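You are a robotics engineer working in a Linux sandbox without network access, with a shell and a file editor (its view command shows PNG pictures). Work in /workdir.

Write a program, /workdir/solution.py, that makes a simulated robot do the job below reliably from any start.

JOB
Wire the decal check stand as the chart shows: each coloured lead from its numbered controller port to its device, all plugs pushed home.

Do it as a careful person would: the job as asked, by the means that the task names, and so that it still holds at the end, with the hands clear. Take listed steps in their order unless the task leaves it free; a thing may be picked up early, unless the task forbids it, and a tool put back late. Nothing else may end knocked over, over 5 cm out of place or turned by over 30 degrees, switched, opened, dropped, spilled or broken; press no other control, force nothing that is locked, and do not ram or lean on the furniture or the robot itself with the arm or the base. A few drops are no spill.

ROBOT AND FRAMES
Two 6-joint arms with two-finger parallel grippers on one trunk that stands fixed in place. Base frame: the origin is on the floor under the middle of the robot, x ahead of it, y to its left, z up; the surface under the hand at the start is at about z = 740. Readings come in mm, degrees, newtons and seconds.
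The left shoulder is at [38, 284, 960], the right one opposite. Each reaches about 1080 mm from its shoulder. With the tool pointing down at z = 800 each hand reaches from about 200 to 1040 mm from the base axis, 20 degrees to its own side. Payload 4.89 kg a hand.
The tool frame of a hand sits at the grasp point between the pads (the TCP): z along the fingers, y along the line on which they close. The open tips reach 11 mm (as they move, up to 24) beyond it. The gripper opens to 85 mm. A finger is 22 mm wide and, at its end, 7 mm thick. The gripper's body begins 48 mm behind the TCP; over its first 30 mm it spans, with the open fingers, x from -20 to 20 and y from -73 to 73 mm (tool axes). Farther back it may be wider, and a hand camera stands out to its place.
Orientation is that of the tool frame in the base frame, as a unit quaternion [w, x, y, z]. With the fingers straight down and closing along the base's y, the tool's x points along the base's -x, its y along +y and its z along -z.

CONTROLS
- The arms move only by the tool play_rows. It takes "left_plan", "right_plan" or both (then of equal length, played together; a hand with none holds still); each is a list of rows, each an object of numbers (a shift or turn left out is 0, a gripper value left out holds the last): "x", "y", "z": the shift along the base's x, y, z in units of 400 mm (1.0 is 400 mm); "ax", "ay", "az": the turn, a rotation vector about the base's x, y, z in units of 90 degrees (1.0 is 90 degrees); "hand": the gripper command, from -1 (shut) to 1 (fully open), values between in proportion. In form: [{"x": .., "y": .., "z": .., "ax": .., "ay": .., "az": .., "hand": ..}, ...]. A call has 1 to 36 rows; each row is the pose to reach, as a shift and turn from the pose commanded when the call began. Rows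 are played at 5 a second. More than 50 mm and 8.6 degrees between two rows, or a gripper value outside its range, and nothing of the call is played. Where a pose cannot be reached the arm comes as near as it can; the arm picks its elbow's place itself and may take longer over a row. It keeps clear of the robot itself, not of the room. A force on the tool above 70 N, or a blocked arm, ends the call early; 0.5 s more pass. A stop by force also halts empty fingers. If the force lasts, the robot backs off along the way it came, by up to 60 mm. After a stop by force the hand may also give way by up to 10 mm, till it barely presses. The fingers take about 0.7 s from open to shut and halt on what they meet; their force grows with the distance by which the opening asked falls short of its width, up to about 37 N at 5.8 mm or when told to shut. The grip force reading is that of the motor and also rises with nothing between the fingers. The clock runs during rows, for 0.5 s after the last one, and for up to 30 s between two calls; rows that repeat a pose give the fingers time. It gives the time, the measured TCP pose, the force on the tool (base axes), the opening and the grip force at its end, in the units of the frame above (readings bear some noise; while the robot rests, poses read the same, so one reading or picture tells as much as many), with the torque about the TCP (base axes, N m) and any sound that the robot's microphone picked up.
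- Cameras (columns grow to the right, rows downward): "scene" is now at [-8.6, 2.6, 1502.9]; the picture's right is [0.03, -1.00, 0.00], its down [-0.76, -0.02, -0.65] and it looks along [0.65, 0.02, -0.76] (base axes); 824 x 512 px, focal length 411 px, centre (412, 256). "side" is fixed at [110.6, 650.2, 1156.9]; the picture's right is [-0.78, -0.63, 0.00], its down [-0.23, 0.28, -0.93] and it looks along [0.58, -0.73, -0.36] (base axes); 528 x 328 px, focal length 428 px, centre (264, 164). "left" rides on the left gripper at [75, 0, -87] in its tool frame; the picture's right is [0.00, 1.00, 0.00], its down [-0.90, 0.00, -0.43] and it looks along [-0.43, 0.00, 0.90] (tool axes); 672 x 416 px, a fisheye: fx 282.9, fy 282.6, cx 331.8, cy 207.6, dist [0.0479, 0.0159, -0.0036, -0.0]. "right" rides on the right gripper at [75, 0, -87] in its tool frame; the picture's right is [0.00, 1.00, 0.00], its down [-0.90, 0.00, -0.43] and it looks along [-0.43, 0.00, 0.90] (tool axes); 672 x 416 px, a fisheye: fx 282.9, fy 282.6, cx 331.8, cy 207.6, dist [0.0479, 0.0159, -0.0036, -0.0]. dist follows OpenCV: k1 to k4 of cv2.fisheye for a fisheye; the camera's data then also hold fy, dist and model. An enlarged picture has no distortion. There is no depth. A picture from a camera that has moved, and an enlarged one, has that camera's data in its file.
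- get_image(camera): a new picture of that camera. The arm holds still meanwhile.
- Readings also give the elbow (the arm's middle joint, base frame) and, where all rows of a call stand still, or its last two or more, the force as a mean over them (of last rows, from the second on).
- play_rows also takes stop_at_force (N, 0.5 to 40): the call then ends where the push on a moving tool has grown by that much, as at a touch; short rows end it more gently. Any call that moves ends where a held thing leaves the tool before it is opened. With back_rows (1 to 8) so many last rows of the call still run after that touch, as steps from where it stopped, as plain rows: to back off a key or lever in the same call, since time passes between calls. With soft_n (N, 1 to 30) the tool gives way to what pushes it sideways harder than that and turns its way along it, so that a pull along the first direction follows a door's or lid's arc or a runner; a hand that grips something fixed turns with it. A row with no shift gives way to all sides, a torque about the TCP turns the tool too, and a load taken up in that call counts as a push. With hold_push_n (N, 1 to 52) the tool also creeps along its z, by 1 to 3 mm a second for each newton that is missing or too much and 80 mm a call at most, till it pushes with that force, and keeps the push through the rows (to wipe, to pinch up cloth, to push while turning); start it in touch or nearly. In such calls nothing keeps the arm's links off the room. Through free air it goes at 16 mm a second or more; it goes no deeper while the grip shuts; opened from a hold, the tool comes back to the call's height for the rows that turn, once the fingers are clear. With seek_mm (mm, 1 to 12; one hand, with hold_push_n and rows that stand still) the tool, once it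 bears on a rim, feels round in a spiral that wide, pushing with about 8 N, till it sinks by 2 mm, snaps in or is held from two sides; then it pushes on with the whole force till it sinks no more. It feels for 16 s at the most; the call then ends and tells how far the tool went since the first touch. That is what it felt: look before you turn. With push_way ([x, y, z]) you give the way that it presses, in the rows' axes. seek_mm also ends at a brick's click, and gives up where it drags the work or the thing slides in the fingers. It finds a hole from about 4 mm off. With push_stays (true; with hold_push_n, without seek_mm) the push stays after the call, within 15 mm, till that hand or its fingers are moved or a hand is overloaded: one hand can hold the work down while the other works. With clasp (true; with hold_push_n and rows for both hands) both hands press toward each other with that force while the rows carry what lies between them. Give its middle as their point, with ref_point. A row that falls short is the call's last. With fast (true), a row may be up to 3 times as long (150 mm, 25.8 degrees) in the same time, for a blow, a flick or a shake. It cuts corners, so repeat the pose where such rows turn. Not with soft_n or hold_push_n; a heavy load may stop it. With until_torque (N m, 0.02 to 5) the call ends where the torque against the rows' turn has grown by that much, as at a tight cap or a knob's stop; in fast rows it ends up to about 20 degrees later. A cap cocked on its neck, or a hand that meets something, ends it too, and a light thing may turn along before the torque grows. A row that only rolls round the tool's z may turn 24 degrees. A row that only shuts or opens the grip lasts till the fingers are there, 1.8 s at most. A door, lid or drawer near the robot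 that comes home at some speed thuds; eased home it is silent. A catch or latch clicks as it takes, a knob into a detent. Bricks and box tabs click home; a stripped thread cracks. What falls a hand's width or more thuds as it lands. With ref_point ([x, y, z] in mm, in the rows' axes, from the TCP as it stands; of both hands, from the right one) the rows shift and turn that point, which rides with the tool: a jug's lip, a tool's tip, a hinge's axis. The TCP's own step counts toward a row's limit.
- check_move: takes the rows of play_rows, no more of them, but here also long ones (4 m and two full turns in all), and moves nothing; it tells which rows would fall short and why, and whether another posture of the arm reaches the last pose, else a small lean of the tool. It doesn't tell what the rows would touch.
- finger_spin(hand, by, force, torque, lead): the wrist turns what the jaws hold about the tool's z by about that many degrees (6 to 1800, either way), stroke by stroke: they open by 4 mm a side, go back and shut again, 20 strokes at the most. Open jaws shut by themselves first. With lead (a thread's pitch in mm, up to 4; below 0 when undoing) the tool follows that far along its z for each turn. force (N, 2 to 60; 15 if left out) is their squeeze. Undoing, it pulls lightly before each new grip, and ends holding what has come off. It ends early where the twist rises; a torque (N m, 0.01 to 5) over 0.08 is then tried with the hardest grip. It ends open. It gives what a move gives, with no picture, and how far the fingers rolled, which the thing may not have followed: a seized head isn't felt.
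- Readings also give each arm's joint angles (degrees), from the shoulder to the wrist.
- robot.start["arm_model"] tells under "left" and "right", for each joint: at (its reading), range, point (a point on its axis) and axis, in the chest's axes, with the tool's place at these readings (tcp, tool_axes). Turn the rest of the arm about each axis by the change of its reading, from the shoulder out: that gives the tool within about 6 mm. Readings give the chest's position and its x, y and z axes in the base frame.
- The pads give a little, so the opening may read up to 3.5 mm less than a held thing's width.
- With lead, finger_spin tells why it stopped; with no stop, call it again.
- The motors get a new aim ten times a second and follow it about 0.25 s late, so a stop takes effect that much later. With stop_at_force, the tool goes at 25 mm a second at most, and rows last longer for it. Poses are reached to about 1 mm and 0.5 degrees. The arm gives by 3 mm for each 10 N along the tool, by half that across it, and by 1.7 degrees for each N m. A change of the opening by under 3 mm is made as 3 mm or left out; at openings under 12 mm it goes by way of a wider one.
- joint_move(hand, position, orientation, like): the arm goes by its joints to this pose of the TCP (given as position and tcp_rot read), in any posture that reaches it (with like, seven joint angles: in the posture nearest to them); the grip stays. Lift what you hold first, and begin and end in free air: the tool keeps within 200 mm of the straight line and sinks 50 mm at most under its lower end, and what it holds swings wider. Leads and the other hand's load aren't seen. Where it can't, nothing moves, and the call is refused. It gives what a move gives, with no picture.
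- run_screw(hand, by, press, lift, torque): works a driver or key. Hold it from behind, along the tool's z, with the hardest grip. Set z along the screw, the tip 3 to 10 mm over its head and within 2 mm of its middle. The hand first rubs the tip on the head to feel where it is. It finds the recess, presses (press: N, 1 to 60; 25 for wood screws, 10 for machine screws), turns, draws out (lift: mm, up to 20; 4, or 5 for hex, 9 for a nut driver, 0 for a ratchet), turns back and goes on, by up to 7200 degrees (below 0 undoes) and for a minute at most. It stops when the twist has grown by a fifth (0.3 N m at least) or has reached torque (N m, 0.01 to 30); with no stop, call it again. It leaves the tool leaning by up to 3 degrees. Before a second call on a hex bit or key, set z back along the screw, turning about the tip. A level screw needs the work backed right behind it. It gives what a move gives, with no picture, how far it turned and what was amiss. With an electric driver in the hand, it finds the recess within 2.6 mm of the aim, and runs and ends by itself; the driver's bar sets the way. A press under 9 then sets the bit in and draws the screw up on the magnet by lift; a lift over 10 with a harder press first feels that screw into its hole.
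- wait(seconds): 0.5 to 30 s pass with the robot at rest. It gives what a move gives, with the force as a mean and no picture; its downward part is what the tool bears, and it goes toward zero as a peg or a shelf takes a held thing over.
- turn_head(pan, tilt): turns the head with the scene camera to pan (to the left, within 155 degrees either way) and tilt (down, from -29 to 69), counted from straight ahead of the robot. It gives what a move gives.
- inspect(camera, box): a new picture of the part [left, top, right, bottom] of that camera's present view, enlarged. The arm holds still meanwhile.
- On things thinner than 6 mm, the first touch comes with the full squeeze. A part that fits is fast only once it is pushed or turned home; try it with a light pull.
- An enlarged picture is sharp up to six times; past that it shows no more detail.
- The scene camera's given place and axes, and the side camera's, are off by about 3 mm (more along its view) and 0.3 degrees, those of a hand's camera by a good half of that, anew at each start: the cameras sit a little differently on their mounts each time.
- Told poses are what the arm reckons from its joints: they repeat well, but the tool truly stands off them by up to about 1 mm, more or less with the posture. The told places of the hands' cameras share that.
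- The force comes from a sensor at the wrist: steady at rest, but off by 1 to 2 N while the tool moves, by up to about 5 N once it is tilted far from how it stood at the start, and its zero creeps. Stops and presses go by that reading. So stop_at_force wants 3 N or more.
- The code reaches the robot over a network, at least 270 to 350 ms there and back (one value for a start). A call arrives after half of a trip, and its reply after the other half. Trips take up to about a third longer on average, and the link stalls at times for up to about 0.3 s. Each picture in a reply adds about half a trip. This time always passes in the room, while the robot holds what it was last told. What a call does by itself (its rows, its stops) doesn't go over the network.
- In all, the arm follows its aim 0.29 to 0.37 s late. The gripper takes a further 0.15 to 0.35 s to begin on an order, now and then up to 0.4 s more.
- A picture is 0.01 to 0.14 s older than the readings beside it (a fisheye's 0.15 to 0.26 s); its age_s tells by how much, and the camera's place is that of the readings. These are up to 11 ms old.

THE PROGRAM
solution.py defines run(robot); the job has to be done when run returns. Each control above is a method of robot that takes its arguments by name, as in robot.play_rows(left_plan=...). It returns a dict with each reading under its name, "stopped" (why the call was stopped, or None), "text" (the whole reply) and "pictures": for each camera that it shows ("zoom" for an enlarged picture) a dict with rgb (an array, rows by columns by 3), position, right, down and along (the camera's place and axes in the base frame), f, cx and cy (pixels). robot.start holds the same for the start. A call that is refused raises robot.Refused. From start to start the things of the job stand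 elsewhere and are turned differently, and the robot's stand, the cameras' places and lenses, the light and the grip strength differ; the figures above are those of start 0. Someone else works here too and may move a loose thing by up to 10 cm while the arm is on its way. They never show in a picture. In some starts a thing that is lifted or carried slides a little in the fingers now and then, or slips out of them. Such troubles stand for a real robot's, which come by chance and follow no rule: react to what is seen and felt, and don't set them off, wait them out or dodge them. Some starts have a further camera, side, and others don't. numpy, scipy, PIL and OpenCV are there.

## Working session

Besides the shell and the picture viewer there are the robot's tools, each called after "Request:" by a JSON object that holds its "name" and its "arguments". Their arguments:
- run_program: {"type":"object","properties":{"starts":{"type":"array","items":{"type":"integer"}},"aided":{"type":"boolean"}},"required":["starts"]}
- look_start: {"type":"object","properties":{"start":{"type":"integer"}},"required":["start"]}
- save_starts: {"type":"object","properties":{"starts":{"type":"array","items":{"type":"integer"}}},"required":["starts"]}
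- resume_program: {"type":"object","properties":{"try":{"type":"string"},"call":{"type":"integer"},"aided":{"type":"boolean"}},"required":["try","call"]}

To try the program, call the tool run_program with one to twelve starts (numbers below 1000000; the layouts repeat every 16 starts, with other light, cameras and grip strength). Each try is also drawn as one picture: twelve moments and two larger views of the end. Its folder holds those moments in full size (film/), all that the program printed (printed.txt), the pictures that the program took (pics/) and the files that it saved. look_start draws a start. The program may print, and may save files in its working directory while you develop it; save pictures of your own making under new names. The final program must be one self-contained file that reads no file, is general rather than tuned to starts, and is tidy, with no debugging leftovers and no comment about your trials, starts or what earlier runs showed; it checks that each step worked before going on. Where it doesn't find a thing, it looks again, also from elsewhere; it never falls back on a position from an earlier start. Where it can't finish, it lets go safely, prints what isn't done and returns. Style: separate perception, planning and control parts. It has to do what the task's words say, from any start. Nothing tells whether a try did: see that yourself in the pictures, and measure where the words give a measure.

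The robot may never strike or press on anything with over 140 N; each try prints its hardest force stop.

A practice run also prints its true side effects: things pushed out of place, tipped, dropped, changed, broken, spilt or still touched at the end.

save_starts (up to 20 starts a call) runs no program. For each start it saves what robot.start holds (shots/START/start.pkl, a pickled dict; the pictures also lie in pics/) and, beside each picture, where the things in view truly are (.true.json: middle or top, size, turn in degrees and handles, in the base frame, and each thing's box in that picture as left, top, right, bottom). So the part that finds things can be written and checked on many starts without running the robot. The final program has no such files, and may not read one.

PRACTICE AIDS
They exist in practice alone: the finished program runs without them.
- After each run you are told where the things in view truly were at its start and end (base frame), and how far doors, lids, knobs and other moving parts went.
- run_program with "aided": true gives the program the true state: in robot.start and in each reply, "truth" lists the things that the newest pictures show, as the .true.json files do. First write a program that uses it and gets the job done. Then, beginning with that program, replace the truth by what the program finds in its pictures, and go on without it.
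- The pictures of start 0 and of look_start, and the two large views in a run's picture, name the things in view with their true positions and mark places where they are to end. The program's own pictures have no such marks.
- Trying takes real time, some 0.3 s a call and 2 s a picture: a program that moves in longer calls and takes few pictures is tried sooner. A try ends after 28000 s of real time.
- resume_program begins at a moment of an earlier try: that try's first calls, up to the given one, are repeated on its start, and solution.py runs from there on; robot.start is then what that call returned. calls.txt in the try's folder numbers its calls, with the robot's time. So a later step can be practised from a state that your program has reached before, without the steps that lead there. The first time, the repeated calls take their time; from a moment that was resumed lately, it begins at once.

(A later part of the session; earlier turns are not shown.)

```bash
cd /workdir && cat src/e_control.py src/f_job.py
```

```text
# ---------------------------------------------------------------------------- control

WIDE_OPEN = 85.0
FREE_STEP, CARRY_STEP, TURN_STEP = 45.0, 20.0, 8.0      # for each row
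MOST_ROWS = 36
GIVE = 0.32                 # of the arm, in mm for each newton


class Setback(Exception):
    """A step did not work; the job looks again and goes on."""


class Body:
    """The robot's arms, grippers and cameras."""

    def __init__(self, robot):
        self.robot = robot
        self.readings = dict(robot.start)
        self.aims = {hand: self.measured(hand) for hand in HANDS}      # as commanded: position, rotation
        self.poses = {hand: Pose(np.zeros(3), 0.0) for hand in HANDS}
        self.camera_errors = {camera: np.zeros(3) for camera in ("scene", *HANDS)}
        self.grip_boxes = {}
        for hand in HANDS:
            self.take_over(hand)
            position, rotation = self.aims[hand]
            corners = block_corners(np.zeros(3), 0, (-45, 50), (-26, 26), (19,))
            self.grip_boxes[hand] = Picture(robot.start["pictures"][hand]).box_round(position + rotation.apply(corners))

    def call(self, name, **arguments):
        try:
            reply = getattr(self.robot, name)(**arguments)
        except self.robot.Refused as refusal:
            raise Setback(f"{name} was refused ({refusal})") from refusal
        self.readings.update(reply)
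        return reply

    def measured(self, hand):
        quaternion = np.roll(self.readings[hand + "_tcp_rot"], -1)
        return np.array(self.readings[hand + "_position"], float), Rotation.from_quat(quaternion)

    def opening(self, hand):
        return self.readings[hand + "_gripper_width"]

    def force(self, hand):
        return np.array(self.readings[hand + "_contact_force"], float)

    def holds(self, hand, width):
        return abs(self.opening(hand) - width) < 1.3

    def take_over(self, hand):
        """Go on from where the hand really is."""
        position, rotation = self.aims[hand] = self.measured(hand)
        yaw = self.poses[hand].yaw
        yaw += wrap(yaw_of(rotation.apply([0, 1, 0])) - 90 - yaw)
        self.poses[hand] = Pose(position, yaw, float(np.degrees(np.arcsin(rotation.apply([0, 0, 1]) @ heading(yaw)))))

    def play(self, paths, opening=None, **options):
        """Play equally long lists of poses, one for each hand named; gives the last reply."""
        length = len(next(iter(paths.values())))
        for first in range(0, length, MOST_ROWS):
            plans = {}
            for hand, path in paths.items():
                position, rotation = self.aims[hand]
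                plans[hand + "_plan"] = rows = []
                for pose in path[first:first + MOST_ROWS]:
                    values = np.r_[(pose.position - position) / 400,
                                   (pose.rotation * rotation.inv()).as_rotvec(degrees=True) / 90]
                    rows.append(dict(zip(("x", "y", "z", "ax", "ay", "az"), map(float, values))))
                    if opening is not None:
                        rows[-1]["hand"] = float(min(2 * opening / WIDE_OPEN - 1, 1))
            reply = self.call("play_rows", **plans, **options)
            for hand, path in paths.items():
                pose = self.poses[hand] = path[:first + MOST_ROWS][-1]
                self.aims[hand] = pose.position, pose.rotation
                if reply["stopped"] or "hold_push_n" in options:
                    self.take_over(hand)
            if reply["stopped"]:
                break
        return reply

    def path(self, hand, goals, step):
        path = [self.poses[hand]]
        for goal in goals:
            start = path[-1]
            count = 1 + int(max(np.linalg.norm(goal.position - start.position) / step,
                                np.hypot(goal.yaw - start.yaw, goal.lean - start.lean) / TURN_STEP))
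            path += [start.towards(goal, k / count) for k in range(1, count + 1)]
        return path[1:]

    def move(self, routes, opening=None, step=FREE_STEP, **options):
        """Take each hand through its list of poses; it is a setback if one doesn't arrive."""
        for tolerance in (2.5, 6.0):
            paths = {hand: self.path(hand, goals, step) for hand, goals in routes.items()}
            length = max(map(len, paths.values())) + 1
            reply = self.play({hand: path + path[-1:] * (length - len(path)) for hand, path in paths.items()},
                              opening, **options)
            if reply["stopped"]:
                raise Setback(reply["stopped"])
            routes = {hand: goals[-1:] for hand, goals in routes.items()
                      if np.linalg.norm(self.measured(hand)[0] - goals[-1].position) > tolerance}
            if not routes:
                return
            for hand in routes:
                log("astray", self.measured(hand)[0] - self.poses[hand].position)
                self.take_over(hand)
        raise Setback("a hand fell short of its goal")

    def feel(self, hand, goals, force, step):
        """Move through poses till something holds the hand back; gives the way that is left."""
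        self.play({hand: self.path(hand, goals, step) + goals[-1:]}, stop_at_force=force)
        return goals[-1].position - self.poses[hand].position

    def set_fingers(self, hand, opening):
        self.play({hand: [self.poses[hand]] * 4}, opening)
        return self.opening(hand)

    def push(self, hand, way, force, **options):
        """Press along `way` and ease off again; tells whether a catch was heard."""
        reply = self.play({hand: [self.poses[hand]] * 10}, hold_push_n=force, push_way=list(map(float, way)), **options)
        if not reply["stopped"]:
            position, rotation = self.aims[hand]
            self.aims[hand] = position - GIVE * self.force(hand), rotation
            self.play({hand: [self.poses[hand]] * 3})
        return any(sound in reply["text"] for sound in ("snap", "click"))

    def look(self, camera, box=None):
        """A picture, or an enlarged part of it, with the camera's known error taken off."""
        if box is None:
            picture = Picture(self.call("get_image", camera=camera)["pictures"][camera])
        else:
            picture = Picture(self.call("inspect", camera=camera, box=box)["pictures"]["zoom"])
        error = self.camera_errors[camera]
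        picture.position += self.measured(camera)[1].apply(error) if camera in HANDS else error
        return picture


# ---------------------------------------------------------------------------- the job

PARKING = {"left": Pose(np.array([520.0, 560.0, 1120.0]), 0.0), "right": Pose(np.array([520.0, -580.0, 1120.0]), 0.0)}
HEAD_TURNS = ((-5, 47), (12, 42), (-22, 52))
TRAVEL_Z = 940.0            # of the TCP, over the stand's boxes and what stands near
HOVER = 85.0                # over a grasp, for the look at the plug
LIFT = 55.0                 # takes a carried plug over those that are plugged in
FIRST_PUSH, LAST_PUSH = 22.0, 28.0
NOSE_UP = 3.0               # a push dips the plug's nose by more than this
MOST_ROUNDS = 70


class Job:
    def __init__(self, robot):
        self.body = Body(robot)
        self.stand = None
        self.overview = None
        self.record = Record()

    # ---- getting to know the stand

    def zoom(self, origin, yaw, ahead, aside, heights):
        corners = block_corners(np.array([origin[0], origin[1], 0.0]), yaw, ahead, aside, heights)
        return self.body.look("scene", self.overview.box_round(corners))

    def read_stand(self):
        """Find the ports with the head, and from the chart the colour that each takes."""
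        for pan, tilt in HEAD_TURNS:
            self.body.call("turn_head", pan=pan, tilt=tilt)
            self.overview = self.body.look("scene")
            for near in find_controller(self.overview):
                zooms = [self.zoom(near, 0, (-80, 30), aside, (TABLE_Z, TABLE_Z + BOX_HEIGHT))
                         for aside in ((-170, 170), (130, 470), (-470, -130))]
                stand = find_stand(zooms, near)
                if stand is None:
                    continue
                chart = read_chart(self.zoom(stand.middle, stand.yaw, (140, 260), (-190, 190), (820, 1090)))
                if assign_colours(stand, chart, [read_label(stand, device, zooms) for device in stand.devices]):
                    return stand
        return None

    def survey_pose(self, side, gap):
        rotation = tool_rotation(self.stand.yaw, 30)
        camera = self.stand.at(gap, side, self.stand.middle[2] + 125)
        return Pose(camera - rotation.apply([75, 0, -87]), self.stand.yaw, 30)

    def survey(self):
        """Measure the ports with each hand's own camera, which is set true by its view of the fingers."""
        body, stand = self.body, self.stand
        views = {hand: [] for hand in HANDS}
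        for left, right, gap in ((280, -70, 205), (70, -280, 205), (170, -170, 190), (330, -20, 190), (20, -330, 190)):
            goals = {"left": self.survey_pose(left, gap), "right": self.survey_pose(right, gap)}
            body.move({hand: self.route(hand, goal) for hand, goal in goals.items()}, WIDE_OPEN)
            for hand in HANDS:
                views[hand].append((body.look(hand), *body.measured(hand)))
            if len(views["left"]) < 2:
                continue
            errors = {hand: camera_error(views[hand]) for hand in HANDS}
            places = {hand: locate_ports(stand, [picture.moved(rotation.apply(errors[hand]))
                                                 for picture, _, rotation in views[hand]]) for hand in HANDS}
            if all(found is not None for found in places.values()):
                break
        else:
            return False
        shift = np.mean(list(places.values()), axis=(0, 1)) - np.mean([port.place for port in stand.ports], axis=0)
        body.camera_errors = {**errors, "scene": shift}
        self.overview = self.overview.moved(shift)
        stand.middle = stand.middle + shift
        stand.yaw = yaw_of(np.mean([found[PORT_COUNT] - found[-1] for found in places.values()], axis=0)) - 90
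        for index, port in enumerate(stand.ports):
            port.place = port.place + shift
            port.seen_by = {hand: found[index] for hand, found in places.items()}
        return True

    # ---- moving about

    def route(self, hand, goal):
        """From where the hand is to a pose in free air, keeping high on the way."""
        start, high = self.body.poses[hand], []
        if np.linalg.norm((goal.position - start.position)[:2]) > 250 or min(start.position[2], goal.position[2]) < 820:
            high = [pose.at_height(TRAVEL_Z) for pose in (start, goal) if pose.position[2] < TRAVEL_Z]
        return [within_reach(hand, pose) for pose in (*high, goal)]

    def park(self, but=None):
        routes = {hand: self.route(hand, PARKING[hand]) for hand in HANDS
                  if hand != but and np.linalg.norm(self.body.poses[hand].position - PARKING[hand].position) > 5}
        if routes:
            self.body.move(routes)

    def hover(self, hand, place, yaw):
        """Hold the open hand over a place on the table, with the other one out of its way."""
        self.park(but=hand)
        pose = pose_of_tips(place + HOVER * UP, wrist_yaw(hand, place, yaw))
        self.body.move({hand: self.route(hand, pose)}, WIDE_OPEN)

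    # ---- looking at the leads

    def view_table(self, camera):
        """The table before the stand as the head sees it, or one half of it as a hand does."""
        stand, body = self.stand, self.body
        self.park()
        if camera == "scene":
            picture = self.zoom(stand.middle, stand.yaw, (-320, 0), (-520, 520), (TABLE_Z, TABLE_Z + BOX_HEIGHT))
        else:
            side = 200 if camera == "left" else -200
            body.move({camera: self.route(camera, Pose(stand.at(40, side, TABLE_Z + 330), stand.yaw, 0.0))}, WIDE_OPEN)
            corners = block_corners(stand.at(0, side, TABLE_Z), stand.yaw, (-330, 0), (-290, 290), (0,))
            picture = body.look(camera, body.look(camera).box_round(corners))
        stand.room = stand.room or measure_room(picture, stand)
        sheet = level_sheet(stand.at(0, 0, LYING_Z), stand.yaw, (-stand.room - 20, 10), (-560, 560), 1.0)
        return picture, TableView(picture, sheet, stand)

    def next_step(self):
        """Look the table over, from elsewhere if need be; gives the view and the best step, or None."""
        stand = self.stand
        for camera in ("scene", *HANDS):
            picture, view = self.view_table(camera)
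            if camera == "scene":
                row = TableView(picture, level_sheet(stand.middle, stand.yaw, (-90, 40), (-460, 460), 1.0), stand, -50)
                doubtful = [port for port in stand.ports
                            if port.done and row.match(stand.home(port), (0,), (8, 4)).score < 0.15]
                if not all([self.check_port(port) for port in doubtful]):
                    picture, view = self.view_table(camera)
            step = plan_step(view, self.record)
            if step is not None:
                return view, step
        return None

    def close_look(self, hand, plug, others):
        """Find a plug again from right above it; gives its end and the obstacles round it, or None."""
        for _ in range(3):
            self.hover(hand, plug.place, plug.yaw)
            sheet = level_sheet(plug.place, plug.yaw, (-135, 70), (-85, 85), 0.5)
            view = TableView(self.body.look(hand), sheet, self.stand)
            plugs = [p for p in view.plugs(plug.colour, plug.kind) if p.score > 0.25]
            if not plugs:
                break
            seen = min(plugs, key=lambda p: np.linalg.norm(p.place - plug.place) - 40 * p.score)
            log("close", seen.place - plug.place, round(wrap(seen.yaw - plug.yaw)), round(seen.score, 2))
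            if np.linalg.norm(seen.place - plug.place) < 15 and abs(wrap(seen.yaw - plug.yaw)) < 20:
                end, view.known = LooseEnd(seen, view.cord(seen, 100)), others
                return end, view.obstacles(end)
            plug = seen
        return None

    def look_at_grip(self, hand, held):
        """The held plug as it now sits between the fingers (tool axes)."""
        if not self.body.holds(hand, held.kind.width):
            raise Setback(f"the {held.colour} plug has left the fingers")
        picture = self.body.look(hand, self.body.grip_boxes[hand])
        frame = self.body.measured(hand)
        seen = in_tool(find_held_plug(picture, in_room(held, *frame)), *frame)
        log("held", seen.place - held.place, round(seen.score, 2),
            round(float(np.degrees(np.arcsin(seen.axes[0] @ held.axes[2]))), 1))
        return seen

    def check_port(self, port):
        """Look at a port from close by, and press its plug home if that stands out; tells whether one is in."""
        stand, hand = self.stand, best_hand(self.stand.home(port).place)
        home = stand.home(port, hand)
        self.hover(hand, home.tail, stand.yaw)
        view = TableView(self.body.look(hand), level_sheet(home.place, stand.yaw, (-70, 40), (-60, 60), 0.5), stand, -20)
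        seen = view.match(home, (0,), (12, 3))
        stands_out = (home.place - seen.place) @ heading(stand.yaw)
        log("check", port.colour, port.name, round(seen.score, 2), round(stands_out, 1))
        port.done = seen.score > 0.2
        if port.done and stands_out > 2.2:
            pose = pose_of_tips(home.place - (stands_out + 3) * heading(stand.yaw) - 4 * UP, stand.yaw)
            self.grip(hand, Grasp(pose, port.kind.width + 9), port.kind.width)
            self.body.push(hand, heading(stand.yaw), LAST_PUSH)
            self.let_go(hand)
        return port.done

    # ---- handling plugs and cords

    def grip(self, hand, grasp, width=None):
        """Go down on a thing and shut the fingers; they have to stop on it, at its width if that is given."""
        body = self.body
        pose = replace(grasp.pose, yaw=wrist_yaw(hand, grasp.pose.position, grasp.pose.yaw))
        body.move({hand: [within_reach(hand, pose.shifted(60 * UP)), pose.shifted(36 * UP)]}, grasp.opening, step=12)
        left = body.feel(hand, [pose], 4, 4)
        log("down", left)
        if left[2] < -3:
            raise Setback("something lies in the fingers' way")
        reached = body.set_fingers(hand, 0)
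        log("width", reached)
        if reached < min(grasp.opening, 1) or (width and not body.holds(hand, width)):
            raise Setback(f"the fingers stopped at {reached} mm, which is not what they were to take")

    def let_go(self, hand, height=45.0):
        """Open the fingers and raise them gently; a cord that has caught on them is given slack."""
        body = self.body
        body.set_fingers(hand, body.opening(hand) + 10)
        start = body.poses[hand]
        for more in (10, 20, 30):
            if np.linalg.norm(body.feel(hand, [within_reach(hand, start.shifted(height * UP))], 5, 15)) < 4:
                return
            log("caught", body.force(hand))
            pull = body.force(hand) * [1, 1, 0]
            start = start.shifted(more * pull / (np.linalg.norm(pull) + 1))
            body.feel(hand, [start.shifted(15 * UP)], 5, 15)
            body.set_fingers(hand, body.opening(hand) + more)
        raise Setback("something hangs on the fingers")

    def lift_over(self, hand, goal, force, lift=LIFT):
        """Bring a held plug to a pose, over the other plugs and clear of the stand; a snag stops it."""
        body, stand = self.body, self.stand
        backed = [pose.shifted(-max(60 - stand.gap(pose.position), 0) * heading(stand.yaw))
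                  for pose in (body.poses[hand], goal)]
        high = [within_reach(hand, pose.at_height(LYING_Z + FINGER_REACH + lift)) for pose in backed]
        body.move({hand: [*high, goal]}, step=CARRY_STEP, stop_at_force=force)

    def lay_down(self, hand, pose, lift=LIFT):
        self.lift_over(hand, pose.shifted(min(lift, 25) * UP), 10, lift)
        self.body.feel(hand, [pose], 4, 4)

    def insert(self, hand, held, port):
        """Push a plug home: it has to snap in or be seen all the way in."""
        body, stand, way, mouth = self.body, self.stand, heading(self.stand.yaw), port.seen_by[hand]
        for seek in (4, 7):
            held = self.look_at_grip(hand, held)
            aim = before = aim_plug(held, mouth - 2.5 * way, stand.yaw, NOSE_UP)
            if abs(aim.rotation.apply(held.axes[0])[2]) > 0.15:
                raise Setback(f"the {held.colour} plug has tipped in the fingers")
            for force, options in ((FIRST_PUSH, {"seek_mm": seek}), (LAST_PUSH, {})):
                body.move({hand: [aim]}, step=5)
                heard = body.push(hand, way, force, **options)
                held = self.look_at_grip(hand, held)
                tip = in_room(held, *body.measured(hand)).tip
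                depth = (tip - mouth) @ way
                log("push", heard, round(depth - held.kind.nose, 1), round(body.poses[hand].lean - aim.lean))
                if depth > held.kind.nose - (2.5 if heard else 1.2):
                    return
                if depth < 2:
                    break
                aim = aim_plug(held, tip, stand.yaw)
            body.move({hand: [body.poses[hand].shifted(-(max(depth, 0) + 6) * way), before.shifted(-5 * way)]}, step=5)
        raise Setback(f"the {held.colour} plug didn't go into {port.name}")

    def plug_in(self, hand, plug, grasp, port):
        body, stand = self.body, self.stand
        self.grip(hand, grasp, plug.kind.width)
        taken_at = body.poses[hand]
        held = in_tool(plug, *body.measured(hand))
        held = replace(held, place=held.place * [1, 0, 1], axes=tool_rotation(0, LEAN).as_matrix())
        try:
            self.lift_over(hand, aim_plug(held, port.seen_by[hand] - 8 * heading(stand.yaw), stand.yaw),
                           min(6 + 2 * self.record.setbacks[port], 14))
            self.insert(hand, held, port)
        except Setback:
            if body.opening(hand) > 6:
                self.lay_down(hand, taken_at)
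            raise
        port.done = True
        self.let_go(hand)

    def lay_aside(self, hand, plug, grasp, place):
        self.grip(hand, grasp, plug.kind.width)
        way = (place - plug.place) * [1, 1, 0]
        self.lay_down(hand, self.body.poses[hand].shifted(way), min(np.linalg.norm(way) / 4 + 5, LIFT))
        self.let_go(hand)

    def slide(self, shift):
        """Take a plug or its cord and draw it along the table, as far as it goes easily."""
        body, start = self.body, shift.grasp.pose.position
        hand = best_hand(start, start + shift.way)
        if body.poses[hand].position[2] > TRAVEL_Z:
            self.hover(hand, start - FINGER_REACH * UP, shift.grasp.pose.yaw)
        self.grip(hand, shift.grasp)
        pose = body.poses[hand].shifted((5 if shift.grasp.cord_index else 1.5) * UP)
        left = body.feel(hand, [pose, pose.shifted(shift.way)], 4, 4)
        log("slid", left, body.opening(hand))
        if np.linalg.norm(left) > 4:
            body.feel(hand, [body.poses[hand].towards(pose, 0.3)], 4, 4)
        self.let_go(hand, 150)

    def take_step(self, view, step):
        """Take a plug to its port or its resting place, or first slide it free."""
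        stand, record, end, port = self.stand, self.record, step.end, step.port
        setbacks, shifts_made = record.setbacks[port], record.shifts[port]
        hand = best_hand(end.plug.place, stand.home(port).place if step.rest is None else step.rest)
        wide = view.obstacles(end)
        record.rests[port] += step.rest is not None
        found = self.close_look(hand, end.plug, view.known) if end.plug.score else None
        if found is None and end.plug.score and setbacks <= shifts_made:
            raise Setback(f"the {port.colour} plug is not where it was")
        end, near = found or (end, wide)
        plug, grasp = end.plug, plan_grasp(stand, near, end.plug)
        log("grasp", grasp.free, round(grasp.cost, 2))
        balked, overdue = setbacks > shifts_made + 1, shifts_made > 2 * setbacks + 2
        if found and (grasp.free and not balked or overdue):
            if step.rest is None:
                return self.plug_in(hand, plug, grasp, port)
            return self.lay_aside(hand, plug, grasp, step.rest)
        shift = plan_shift(stand, near, wide, end, shifts_made)
        if shift is None:
            raise Setback(f"there is no place to take the {port.colour} lead by")
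        log("SHIFT", shift.grasp.cord_index if shift.grasp.opening else "nudge", round((shift.grasp.pose.position - plug.place) @ plug.axes[0]), shift.way,
            round(shift.grasp.cost, 1), round(shift.cost, 1))
        record.shifts[port] += 1
        return self.slide(shift)

    # ---- the whole job

    def get_clear(self):
        """After a setback: let go of all that is held, and raise the hands."""
        for hand in HANDS:
            self.body.take_over(hand)
            if self.body.poses[hand].position[2] < TABLE_Z + HOVER:
                with suppress(Setback):
                    self.let_go(hand, 150)

    def wire(self):
        """Plug in one loose end after the other, till a last look at every port finds nothing amiss."""
        ports = sorted(self.stand.ports, key=lambda port: self.stand.side(port.place))
        for _ in range(MOST_ROUNDS):
            step = None
            try:
                if all(port.done for port in ports) and all([self.check_port(port) for port in ports]):
                    return
                found = self.next_step()
                if found is None:
                    return
                view, step = found
                log("STEP", step.end.plug.colour, step.port.name, step.end.plug.place, round(step.end.plug.yaw),
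                    round(step.end.plug.score, 2), *(() if step.rest is None else ("REST", step.rest - step.end.plug.place, round(step.cost, 1))))
                self.take_step(view, step)
            except Setback as trouble:
                print(f"Trying again: {trouble}.")
                if step is not None:
                    self.record.setbacks[step.port] += 1
                self.get_clear()

    def work(self):
        try:
            self.park()
            self.stand = self.read_stand()
            if self.stand is None or not self.survey():
                raise Setback("the stand's ports or its chart could not be made out")
            log("stand", self.stand.middle, round(self.stand.yaw, 2))
            self.wire()
            missing = [f"{port.colour} at {port.name}" for port in self.stand.ports if not port.done]
            print("Not done: " + ", ".join(missing) + "." if missing else "All leads are plugged in.")
        except Setback as trouble:
            print(f"No lead is plugged in: {trouble}.")
        with suppress(Setback):
            self.park()


def run(robot):
    Job(robot).work()
```

```bash
cd /workdir && cat src/c_plugs.py; cat t12.py t13.py t13.sh dev.py mk.py dbg.py lg.sh
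```

```text
# ---------------------------------------------------------------------------- perception: plugs and cords

@dataclass(eq=False)
class Plug:
    colour: str
    kind: Kind
    place: np.ndarray           # the middle of its body
    axes: np.ndarray            # rows: towards its nose, left, up
    score: float = 0.0

    @property
    def yaw(self):
        return yaw_of(self.axes[0])

    @property
    def tip(self):
        return self.place + (BODY_LENGTH / 2 + self.kind.nose) * self.axes[0]

    @property
    def tail(self):
        return self.place - (BODY_LENGTH / 2 + SLEEVE_LENGTH) * self.axes[0]


@lru_cache(maxsize=None)
def plug_parts(kind):
    """The corners of a plug's convex parts (body, sleeve, start of the cord, nose) in its own axes."""
    angles = np.linspace(0, 2 * np.pi, 16, endpoint=False)

    def rings(*sections):
        return np.vstack([np.c_[np.full(16, x), r * np.cos(angles), r * np.sin(angles)] for x, r in sections])

    end, radius = BODY_LENGTH / 2, BODY_HEIGHT / 2
    if kind.flat:
        ball = rings(*((3 * np.sin(a), 3 * np.cos(a)) for a in np.radians([-90, -60, -30, 0, 30, 60, 90])))
        body = np.vstack([ball + corner for corner in block_corners(
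            np.zeros(3), 0, (3 - end, end - 3), (3 - kind.width / 2, kind.width / 2 - 3), (3 - radius, radius - 3))])
    else:
        body = rings((end, radius), (1.7 - end, radius), (0.5 - end, radius - 0.5), (-end, radius - 1.7))
    tail, half = -end - SLEEVE_LENGTH, 6.0 if kind.flat else 2.8
    return (body, rings((-end, 4.5), (tail, 3.0)), rings((tail, CORD_WIDTH / 2), (tail - 20, CORD_WIDTH / 2)),
            block_corners(np.zeros(3), 0, (end, end + kind.nose), (-half, half), (-2.5, 2.5)))


def draw_plug(sheet, eye, plug, with_nose=False):
    """How much of each cell of the sheet the plug covers, as seen from `eye`."""
    fine = 3
    image = np.zeros((sheet.shape[0] * fine, sheet.shape[1] * fine), np.uint8)
    for part in plug_parts(plug.kind)[:None if with_nose else -1]:
        rows, cols = sheet.cell(sheet.behind(plug.place + part @ plug.axes, eye))
        corners = np.round((np.c_[cols, rows] * fine + fine // 2) * 16).astype(np.int32)
        cv2.fillConvexPoly(image, cv2.convexHull(corners), 255, shift=4)
    return cv2.resize(image, sheet.shape[::-1], interpolation=cv2.INTER_AREA).astype(np.float32) / 255


def match_plug(likeness, sheet, eye, guess, reach, blur):
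    """The guess shifted along the sheet, by `reach` (ahead, aside) at most, to where it fits best."""
    normal = np.cross(sheet.first, sheet.second)
    aside = np.cross(normal, guess.axes[0])
    aside /= np.linalg.norm(aside)
    frame = sheet.behind(guess.place, eye), np.cross(aside, normal), aside
    span = np.array([[-40.0, 30.0], [-20.0, 20.0]])
    inner = Sheet(*frame, *span, sheet.step)
    outer = Sheet(*frame, *(span + np.outer(reach, [-1, 1])), sheet.step)
    shape = draw_plug(inner, eye, guess)
    outline = shape - cv2.GaussianBlur(shape, (0, 0), blur / sheet.step, borderType=cv2.BORDER_REPLICATE)
    patch = sheet.read(likeness, outer.points())
    scores = (cv2.matchTemplate(patch, outline / np.sum(outline * shape), cv2.TM_CCORR)
              * cv2.matchTemplate(patch, shape / shape.sum(), cv2.TM_CCORR))
    row, col = np.unravel_index(scores.argmax(), scores.shape)
    return replace(guess, place=guess.place + outer.point(row, col) - inner.corner, score=float(scores[row, col]))


@dataclass(eq=False)
class LooseEnd:
    """A plug that isn't plugged in, its half of the cord, and the leads that lie on that."""
    plug: Plug
    cord: np.ndarray
    crossings: list = ()

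    def stump(self, length):
        return replace(self, cord=self.cord[:int(length / CORD_STEP)])


class Obstacles:
    """The cells of a level sheet over which something lies or hangs; bulky is what the fingers can't stay above."""

    def __init__(self, sheet, blocked, bulky):
        self.sheet, self.blocked, self.bulky = sheet, blocked.astype(np.float32), bulky.astype(np.float32)
        self.clearance = cv2.distanceTransform((~blocked).astype(np.uint8), cv2.DIST_L2, 3) * sheet.step

    def area(self, place, yaw, ahead, aside, bulky=False):
        points = level_sheet(place, yaw, ahead, aside, 1.0).points()
        return int(np.sum(self.sheet.read(self.bulky if bulky else self.blocked, points) > 0.5))

    def distance(self, points):
        return self.sheet.read(self.clearance, points, outside=50.0)


class TableView:
    """The leads in front of the stand as one picture shows them on a level sheet."""

    def __init__(self, picture, sheet, stand, least_gap=-6.0):
        self.eye, self.sheet, self.stand = picture.position, sheet, stand
        self.known = []         # the loose plugs, whose grey noses can't be told by their colour
        points = sheet.points()
        image = picture.sample(points)
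        seen = ndimage.minimum_filter(image.max(2) > 12, 5) & (stand.gap(points) > least_gap)
        image = cv2.GaussianBlur(image, (0, 0), 0.6)
        grey = np.median(image[seen], axis=0) if seen.any() else np.ones(3)
        self.likeness = colour_likeness(image, grey)
        for likeness in self.likeness.values():
            likeness *= seen & (self.wide(likeness) < 0.1)
        tinted = ndimage.maximum_filter(sum(self.likeness.values()), 3) > 0.2
        self.likeness["white"] = self.whiteness(image.mean(2), seen & ~tinted) * (image.mean(2) > 0.85 * grey.mean())
        self.leads = np.minimum(sum(self.likeness.values()), 1)

    def wide(self, image):
        """The image without the bright things that are as narrow as plugs."""
        return cv2.morphologyEx(image, cv2.MORPH_OPEN, np.ones((self.sheet.cells(36),) * 2))

    def whiteness(self, grey, plain):
        """Narrow things that are brighter than the table round them (0..1); `plain` is what has no hue."""
        stride = self.sheet.cells(4)
        coarse = np.where(ndimage.minimum_filter(plain, self.sheet.cells(5)), grey, 255)[::stride, ::stride]
        table = cv2.resize(ndimage.median_filter(coarse, int(64 / stride / self.sheet.step) | 1), grey.shape[::-1])
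        table = np.maximum(table, self.wide(grey))
        expected = np.minimum(0.16 * table, np.maximum(0.6 * (255 - table), 6))
        return np.clip(((grey - table) / (expected + 1e-3) - 0.3) / 0.5, 0, 1) * plain

    def match(self, guess, turns, reach):
        """The best fit near a guess; another lead's cord may lie on a part of the plug."""
        evidence = 0.7 * self.likeness[guess.colour] + 0.3 * self.leads
        return max((match_plug(evidence, self.sheet, self.eye, replace(guess, axes=level_axes(guess.yaw + turn)),
                               reach, 3.0) for turn in turns), key=lambda plug: plug.score)

    def plugs(self, colour, kind):
        """The plugs of one colour, the clearest first."""
        size = self.sheet.cells(11)
        filled = cv2.GaussianBlur(cv2.blur(self.likeness[colour], (size, size)), (0, 0), 2.5 / self.sheet.step)
        found = []
        for _ in range(5):
            row, col = np.unravel_index(filled.argmax(), filled.shape)
            if filled[row, col] < 0.45:
                break
            cv2.circle(filled, (int(col), int(row)), self.sheet.cells(8), 0, -1)
            rough = self.match(Plug(colour, kind, self.sheet.point(row, col), level_axes(0)), range(0, 360, 15), (16, 5))
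            plug = self.match(rough, [way + turn for way in (0, 180) for turn in range(-12, 13, 3)], (8, 3))
            if plug.score > 0.15 and all(np.linalg.norm(plug.place - other.place) > 11 for other in found):
                found.append(plug)
                filled[ndimage.maximum_filter(draw_plug(self.sheet, self.eye, plug) > 0, 5)] = 0
        return sorted(found, key=lambda plug: -plug.score)

    def follow(self, colour, start, yaw, length, doubt=2.0):
        """The points of a cord on the sheet, from near `start` on, as far as it can be seen."""
        own = cv2.GaussianBlur(self.likeness[colour], (0, 0), 1.0 / self.sheet.step)
        evidence = np.maximum(own, 0.4 * self.leads)
        turns = np.arange(-24.0, 25.0, 6.0)
        offsets = np.arange(-doubt, doubt + 0.5)
        paths = self.sheet.behind(start, self.eye) + offsets[:, None, None] * heading(yaw + 90)
        yaws, scores = np.full(len(offsets), float(yaw)), -0.05 * np.abs(offsets)
        for _ in range(int(length / CORD_STEP)):
            parents = np.repeat(np.arange(len(yaws)), len(turns))
            scores = (scores[:, None] - 0.25 * (turns / 24) ** 2).ravel()
            yaws = (yaws[:, None] + turns).ravel()
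            ends = paths[parents, -1] + CORD_STEP * heading(yaws)
            scores += self.sheet.read(evidence, ends)
            order = np.argsort(-scores)
            states = np.round(np.c_[ends[:, :2], yaws / 12]) @ [1e7, 1e3, 1]
            kept = order[np.sort(np.unique(states[order], return_index=True)[1])[:120]]
            paths = np.concatenate([paths[parents[kept]], ends[kept, None]], axis=1)
            yaws, scores = yaws[kept], scores[kept]
        seen = np.r_[0, np.flatnonzero(self.sheet.read(own, paths[0]) > 0.3)]
        lost = np.flatnonzero(np.diff(seen) * CORD_STEP > 34)
        return paths[0, :seen[lost[0] if len(lost) else -1] + 1]

    def cord(self, plug, length=CORD_LENGTH / 2):
        return self.follow(plug.colour, plug.tail, plug.yaw + 180, length)

    def touches(self, colour, points):
        """At which of the points the lead of this colour passes."""
        return self.sheet.read(cv2.blur(self.likeness[colour], (self.sheet.cells(13),) * 2), points) > 0.16

    def on_table(self, cord):
        """Where the points of a traced cord are, if it lies flat."""
        return level_sheet((TABLE_Z + CORD_WIDTH / 2) * UP, 0, (0, 0), (0, 0), 1).behind(cord, self.eye)

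    def crossings(self, plug, cord):
        """Where other leads lie on a plug or its cord: (how far behind the plug's tail, their colour)."""
        colour, body = plug.colour, BODY_LENGTH + SLEEVE_LENGTH - 4
        line, marks = np.vstack([plug.tail + body * plug.axes[0], cord]), np.r_[-body, np.arange(len(cord)) * CORD_STEP]
        along = np.arange(marks[0], marks[-1] + 1)
        points = np.stack([np.interp(along, marks, axis) for axis in line.T], axis=-1)
        hidden = self.sheet.read(ndimage.maximum_filter(self.likeness[colour], self.sheet.cells(2)), points) < 0.5
        found = []
        for other in set(COLOURS) - {colour}:
            over = hidden & self.touches(other, points) & (self.sheet.read(self.likeness[other], points) > 0.4)
            found += [(distance, other) for distance in along[over & ~np.r_[over[1:], False]]]
        return sorted(found)

    def hidden_end(self, plug):
        """A guess at the lead's other end, from where the cord of this plug is last seen; or None."""
        cord = self.cord(plug, CORD_LENGTH)[::-1]
        unseen = CORD_LENGTH - len(cord) * CORD_STEP
        if unseen > CORD_LENGTH / 2:
            return None
        axes = level_axes(yaw_of(cord[0] - cord[6]))
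        place = cord[0] + (unseen + SLEEVE_LENGTH + BODY_LENGTH / 2) * axes[0]
        return LooseEnd(replace(plug, place=place, axes=axes, score=0.0), cord[:len(cord) // 2])

    def loose_ends(self):
        """For each colour that has free ports, the loose ends that are seen or guessed."""
        stand, loose = self.stand, {}
        taken = [self.sheet.behind(stand.home(port).place, self.eye) for port in stand.ports if port.done]
        for colour in filter(stand.free, COLOURS):
            free = stand.free(colour)
            plugs = [plug for plug in self.plugs(colour, free[0].kind)
                     if all(np.linalg.norm(place - plug.place) > 20 for place in taken)][:len(free)]
            ends = [LooseEnd(plug, cord, self.crossings(plug, cord)) for plug, cord in zip(plugs, map(self.cord, plugs))]
            if len(free) == 1 and not ends:
                ends += filter(None, [self.hidden_end(stand.home(stand.seated(colour)[0]))])
            if ends:
                loose[colour] = ends
                self.known += plugs
        return loose

    def lines(self, lines, width):
        image = np.zeros(self.sheet.shape, np.uint8)
        cells = [np.round(np.c_[self.sheet.cell(line)[::-1]]).astype(np.int32) for line in lines]
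        return cv2.polylines(image, cells, False, 1, self.sheet.cells(width)) > 0

    def obstacles(self, *ends):
        """All that may lie or hang in the fingers' way, but for these ends of one lead."""
        sheet = self.sheet
        plugs = sum(draw_plug(sheet, self.eye, end.plug, True) for end in ends) > 0.5
        mine = self.lines([end.cord for end in ends], 8) | ndimage.maximum_filter(plugs, sheet.cells(5))
        alike = (self.likeness[ends[0].plug.colour] > 0.2) | (self.likeness["white"] > 0.2)
        things = ndimage.binary_opening((self.leads > 0.4) & ~(mine & alike), np.ones((int(2 / sheet.step),) * 2))
        noses = self.lines([[other.place, other.tip - 2 * other.axes[0]] for other in self.known if other.score > 0.25
                            and all(np.linalg.norm(other.place - end.plug.place) > 9 for end in ends)], 4)
        hanging = things & (sum(self.likeness[c] * bool(self.stand.seated(c)) for c in COLOURS) > 0.3)
        points = sheet.points()
        sag = np.clip((self.stand.gap(points) - 60) / 110, 0, 1)
        disc = cv2.getStructuringElement(cv2.MORPH_ELLIPSE, (sheet.cells(10),) * 2)
        bulky = (cv2.morphologyEx(things.astype(np.uint8), cv2.MORPH_OPEN, disc) > 0) | (noses & ~mine)
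        blocked = bulky.copy()
        for height in np.arange(2.0, PORT_HEIGHT + 1, 3.5):
            points[..., 2] = TABLE_Z + height
            mask = things if height < 10 else hanging
            there = sheet.read(mask.astype(np.float32), sheet.behind(points, self.eye)) > 0.5
            blocked |= there & (height <= PORT_HEIGHT - 17 * sag)
            bulky |= there & (10 < height) & (np.abs(height - PORT_HEIGHT + 4 + 26 * sag) < 4)
        return Obstacles(sheet, blocked, bulky)


def find_held_plug(picture, guess):
    """The plug between the fingers, by its edges; it may have slid or tipped in their plane."""
    sheet = Sheet(guess.place, guess.axes[0], guess.axes[1], (-56, 46), (-24, 24), 0.25)
    image = cv2.GaussianBlur(picture.sample(sheet.points()), (0, 0), 1.0)
    if guess.colour == "white":
        strength = np.log(image.mean(2) + 10) / 0.03
    else:
        chroma = np.ptp(image, axis=2) * colour_likeness(image, np.percentile(image, 70, axis=(0, 1)))[guess.colour]
        strength = np.log(chroma + 25) / 0.15
    edges = np.tanh(strength - cv2.GaussianBlur(strength, (0, 0), 0.8 / sheet.step))
    edges[np.abs((sheet.points() - guess.place) @ guess.axes[1]) > guess.kind.width / 2 - 1.5] = 0
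    fits = []
    for pitch in np.arange(-30, 31, 1.0):
        axes = Rotation.from_rotvec(-pitch * guess.axes[1], degrees=True).apply(guess.axes)
        plug = match_plug(0.5 + edges / 2, sheet, picture.position, replace(guess, axes=axes), (12, 1), 0.8)
        doubt = (pitch / 60) ** 2 + (np.linalg.norm(plug.place - guess.place) / 25) ** 2
        fits.append((plug.score * (1 - doubt), plug))
    return max(fits, key=lambda fit: fit[0])[1]
# states of all runs: replay the log for which ports are done, cache the views
from dev import *
import sys,re,os
M.log=lambda *a:None
def states(d):
    r=Run(d); st=r.stand; st.room=340; lines=[l.split() for l in open(r.d+'/log.txt')]
    cur=None
    for w in lines:
        if len(w)<4: continue
        name=lambda: [p for p in st.ports if p.colour==w[3] and ' '.join(w[4:]).startswith(p.name)][0]
        if w[2]=='STEP':
            cur=name(); n=int(w[0])
            if r.meta[r.at[n]][1]['camera']=='scene': yield r,n,cur,'REST' in w
        elif w[2]=='push' and (w[3]=='True' or float(w[4])>-1.2): cur.done=True
        elif w[2]=='check': name().done=float(w[-2])>0.2
def view(r,n):
    st=r.stand; P=r.pic(n); sh=M.level_sheet(st.at(0,0,M.LYING_Z),st.yaw,(-st.room-20,10),(-560,560),1.0)
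    return P,M.TableView(P,sh,st)
def draw(r,n,P,marks=(),text=''):
    st=r.stand; sh=M.level_sheet(st.at(0,0,747),st.yaw,(-360,40),(-490,490),1.0)
    im=P.sample(sh.points())[::-1,::-1,::-1]; im=np.clip(im*170/np.median(im[im>0]),0,255).astype(np.uint8).copy()
    uv=lambda p:(int(490-st.side(p)),int(40+st.gap(p)))
    for m in marks:
        m=np.array(m)
        if m.ndim==1: cv2.circle(im,uv(m),9,(255,0,255),2)
        else: cv2.polylines(im,[np.array([uv(p) for p in m])],False,(0,0,0),2); cv2.circle(im,uv(m[-1]),6,(0,0,0),-1)
    cv2.putText(im,'%s:%d %s'%(r.d[14:],n,text),(3,385),0,1.2,(255,0,255),2); return im
if __name__=='__main__':
    a=[];b=[];cnt=[0,0]
    for d in sorted(x for x in os.listdir('runs') if x[:3]==sys.argv[1]):
        seen=set()
        for r,n,port,rest in states(d):
            st=r.stand; k=len(st.free(port.colour))
            if rest or (port.colour,k) in seen: continue
            seen.add((port.colour,k)); fin=[c for c in M.COLOURS if not st.free(c)]
            if not fin: continue
            P,V=view(r,n); plugs=[p for p in V.plugs(port.colour,port.kind) if all(np.linalg.norm(V.sheet.behind(st.home(q).place,V.eye)-p.place)>20 for q in st.ports if q.done)][:k]
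            cnt[k-1]+=1; marks=[]
            for p in plugs:
                cord=V.cord(p)
                if k==2:
                    pts=np.vstack([p.tip,p.place,p.place-15*p.axes[0],cord])
                    near=np.max([V.sheet.read(cv2.blur(V.likeness[c],(13,13)),pts) for c in fin],axis=0)
                    marks+=list(pts[near>0.16])
                else:
                    marks+=[cord[min(max(int(s/4),0),len(cord)-1)] for s,c in V.crossings(p,cord) if c in fin]
            if marks: (a if k==2 else b).append(draw(r,n,P,marks,port.colour[0]))
    print(cnt,len(a),len(b)); pickle.dump((a,b),open('/tmp/t12_%s.pkl'%sys.argv[1],'wb'))
from t12 import *
import time
want={}
for a in sys.argv[2:]:
    d,ns=a.split(':'); want[d]=[int(n) for n in ns.split(',')]
out=[]
for d in want:
    dd=[x for x in sorted(os.listdir('runs')) if x.endswith('start'+d)][-1]
    for r,n,port,rest in states(dd):
        if n not in want[d]: continue
        P,V=view(r,n); ends=V.loose_ends()[port.colour]; t=time.time()
        s=M.plan_draw(V,ends,0)
        if s is None: print(d,n,None); continue
        p=s.grasp.pose.position
        print(d,n,round(time.time()-t,1),s.grasp.cord_index,round(s.grasp.cost,1),round(s.cost,1),end=' | ')
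        out.append(draw(r,n,P,[p,[p,p+s.way]],port.colour[0]))
pickle.dump(out,open('/tmp/t13_%s.pkl'%sys.argv[1],'wb'))
(python3 t13.py a 100:182 101:270 104:87 105:126 108:263 109:226 111:93,211 112:280 16:192,288 20:221 & python3 t13.py b 21:219 28:172,278 29:204 31:171 37:180 45:193 53:226 69:265 25:126 ; wait); python3 -c "
import pickle; from sheet import sheet
sheet(sum([pickle.load(open('/tmp/t13_%s.pkl'%k,'rb')) for k in 'ab'],[]),'v/a.png',490,4)"
import glob,json,cv2,numpy as np,types,sys
def build(parts=None):
    src=''.join(open(f).read() for f in sorted(glob.glob('/workdir/src/*.py')))
    return src
def module():
    open('/workdir/_m.py','w').write(build())
    import importlib,_m; return importlib.reload(_m)
M=module()
def pic(path):
    path=path[:-4] if path.endswith('.png') else path
    d=json.load(open(path+'.json')); d['rgb']=cv2.imread(path+'.png')[...,::-1].copy(); return M.Picture(d)
from sheet import sheet
np.set_printoptions(precision=2,suppress=True,linewidth=200)
def pics(d):
    return [pic(p) for p in sorted(glob.glob(d+'/pics/*.png')) if not p.split('/')[-1].startswith('000')]
import pickle
class Run:
    def __init__(s,d):
        s.d=d if d.startswith('runs') else 'runs/'+d
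        s.meta=pickle.load(open(s.d+'/pics.pkl','rb'))
        s.files=[p for p in sorted(glob.glob(s.d+'/pics/*.png')) if not p.split('/')[-1].startswith('000')]
        s.at={m[0]:i for i,m in enumerate(s.meta)}
        d=pickle.load(open(s.d+'/stand.pkl','rb'))
        ports=[M.Port(n,[k for k in M.KINDS if k.name==kn][0],pl,sb,c) for n,kn,pl,sb,c in d['ports']]
        s.stand=M.Stand(d['middle'],d['yaw'],ports[:6],ports[6:])
    def file(s,n): return s.files[s.at[n]]
    def frame(s,n):
        m=s.meta[s.at[n]]; p,q=m[2][m[1]['camera']]; return np.array(p),M.Rotation.from_quat(np.roll(q,-1))
    def truth(s,n): return s.meta[s.at[n]][4]
    def pic(s,n):
        m=s.meta[s.at[n]]; P=pic(s.file(n)); c=m[1]['camera']; e=m[3][c]
        return P.moved(e if c=='scene' else s.frame(n)[1].apply(e))
    def crop(s,n,box=None):
        im=cv2.imread(s.file(n)); m=s.meta[s.at[n]][1]
        if box: im=im[box[1]:box[3],box[0]:box[2]]
        elif m['camera']!='scene' and 'box' not in m: im=im[60:340,192:472]
        im=cv2.resize(im,None,fx=2,fy=2) if im.shape[1]<400 else im.copy()
        cv2.putText(im,'%s:%d'%(s.d[9:],n),(3,22),0,0.8,(255,0,255),2); return im
import glob,sys,re
src=''.join(open(f).read() for f in sorted(glob.glob('/workdir/src/*.py')))
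if 'final' in sys.argv:
    import ast
    lines=src.split('\n'); drop=set()
    for n in ast.walk(ast.parse(src)):
        if isinstance(n,ast.Expr) and isinstance(n.value,ast.Call) and getattr(n.value.func,'id','')=='log':
            drop|=set(range(n.lineno-1,n.end_lineno))
    src='\n'.join(l for i,l in enumerate(lines) if i not in drop)
else:
    src+=open('/workdir/dbg.py').read()
    for a in sys.argv[1:]: src+=open(a).read()
compile(src,'solution.py','exec')
open('/workdir/solution.py','w').write(src)


# ---- development only
import pickle as _pickle
np.set_printoptions(precision=1, suppress=True, linewidth=250)
_state = {"n": 0, "t": 0.0, "f": None, "pics": []}
def log(*a):
    if _state["f"] is None: _state["f"] = open("log.txt", "a")
    print("%d t%.0f" % (_state["n"], _state["t"]), *a, file=_state["f"], flush=True)
_print = print
def print(*a, **k):
    if "file" not in k: log("PRINT", *a)
    _print(*a, **k)
_call = Body.call
def _logged(self, name, **k):
    r = _call(self, name, **k)
    _state["n"] += 1; _state["t"] = r.get("time", _state["t"])
    extra = [l[:150] for l in r["text"].split("\n") if not l.startswith(("left", "right", "chest", "head", "time", "scene", "zoom"))]
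    if name == "play_rows":
        hs = [h for h in HANDS if h + "_plan" in k]
        log("  .", len(k[hs[0] + "_plan"]), *[(r[h + "_position"], r[h + "_contact_force"], r[h + "_gripper_width"]) for h in hs], *extra)
    if name in ("get_image", "inspect"):
        _state["pics"].append((_state["n"], k, {h: (self.readings[h + "_position"], self.readings[h + "_tcp_rot"]) for h in HANDS}, dict(self.camera_errors), r.get("truth")))
        _pickle.dump(_state["pics"], open("pics.pkl", "wb"))
    return r
Body.call = _logged
_run = run
def run(robot):
    job = Job(robot)
    try:
        job.work()
    finally:
        if job.stand: _pickle.dump(dict(middle=job.stand.middle, yaw=job.stand.yaw, ports=[(p.name, p.kind.name, p.place, p.seen_by, p.colour) for p in job.stand.ports]), open("stand.pkl", "wb"))
# lg.sh run [width] [filter]
grep -vE "   \. " runs/$1/log.txt | sed -E 's/([0-9]\.[0-9])[0-9]+/\1/g; s/ from the left//; s/controller //; s/ +/ /g; s/\[ /[/g; s/Trying again: //; s/ 747\. ?\]/]/; s/the commanded.*//; s/, which is not.*//; s/\. /  /g; s/ +/ /g' | awk '/ order /{o=""; for(i=4;i<=NF;i++)o=o substr($i,1,1); next} /STEP/{printf "\n%s ",o} /down/&&!/\[.* -[0-9]/{next} {if(!/STEP/){$2=""; if(!/PRINT|close|pinch/)$1=""}; printf "%s|",$0}' | sed -E 's/ +/ /g; s/ t[0-9]+ STEP//; s/ ?\| ?/|/g; s/\[[-0-9. ]*\] (-?[0-9]+ 0\.[0-9])\|grasp/\1|grasp/; s/held \[[^]]*\]/h/g; s/down \[[^]]* -?0\.[0-9]* ?\]\|//g' | grep -E "${3:-.}" | cut -c1-${2:-400}; echo
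```

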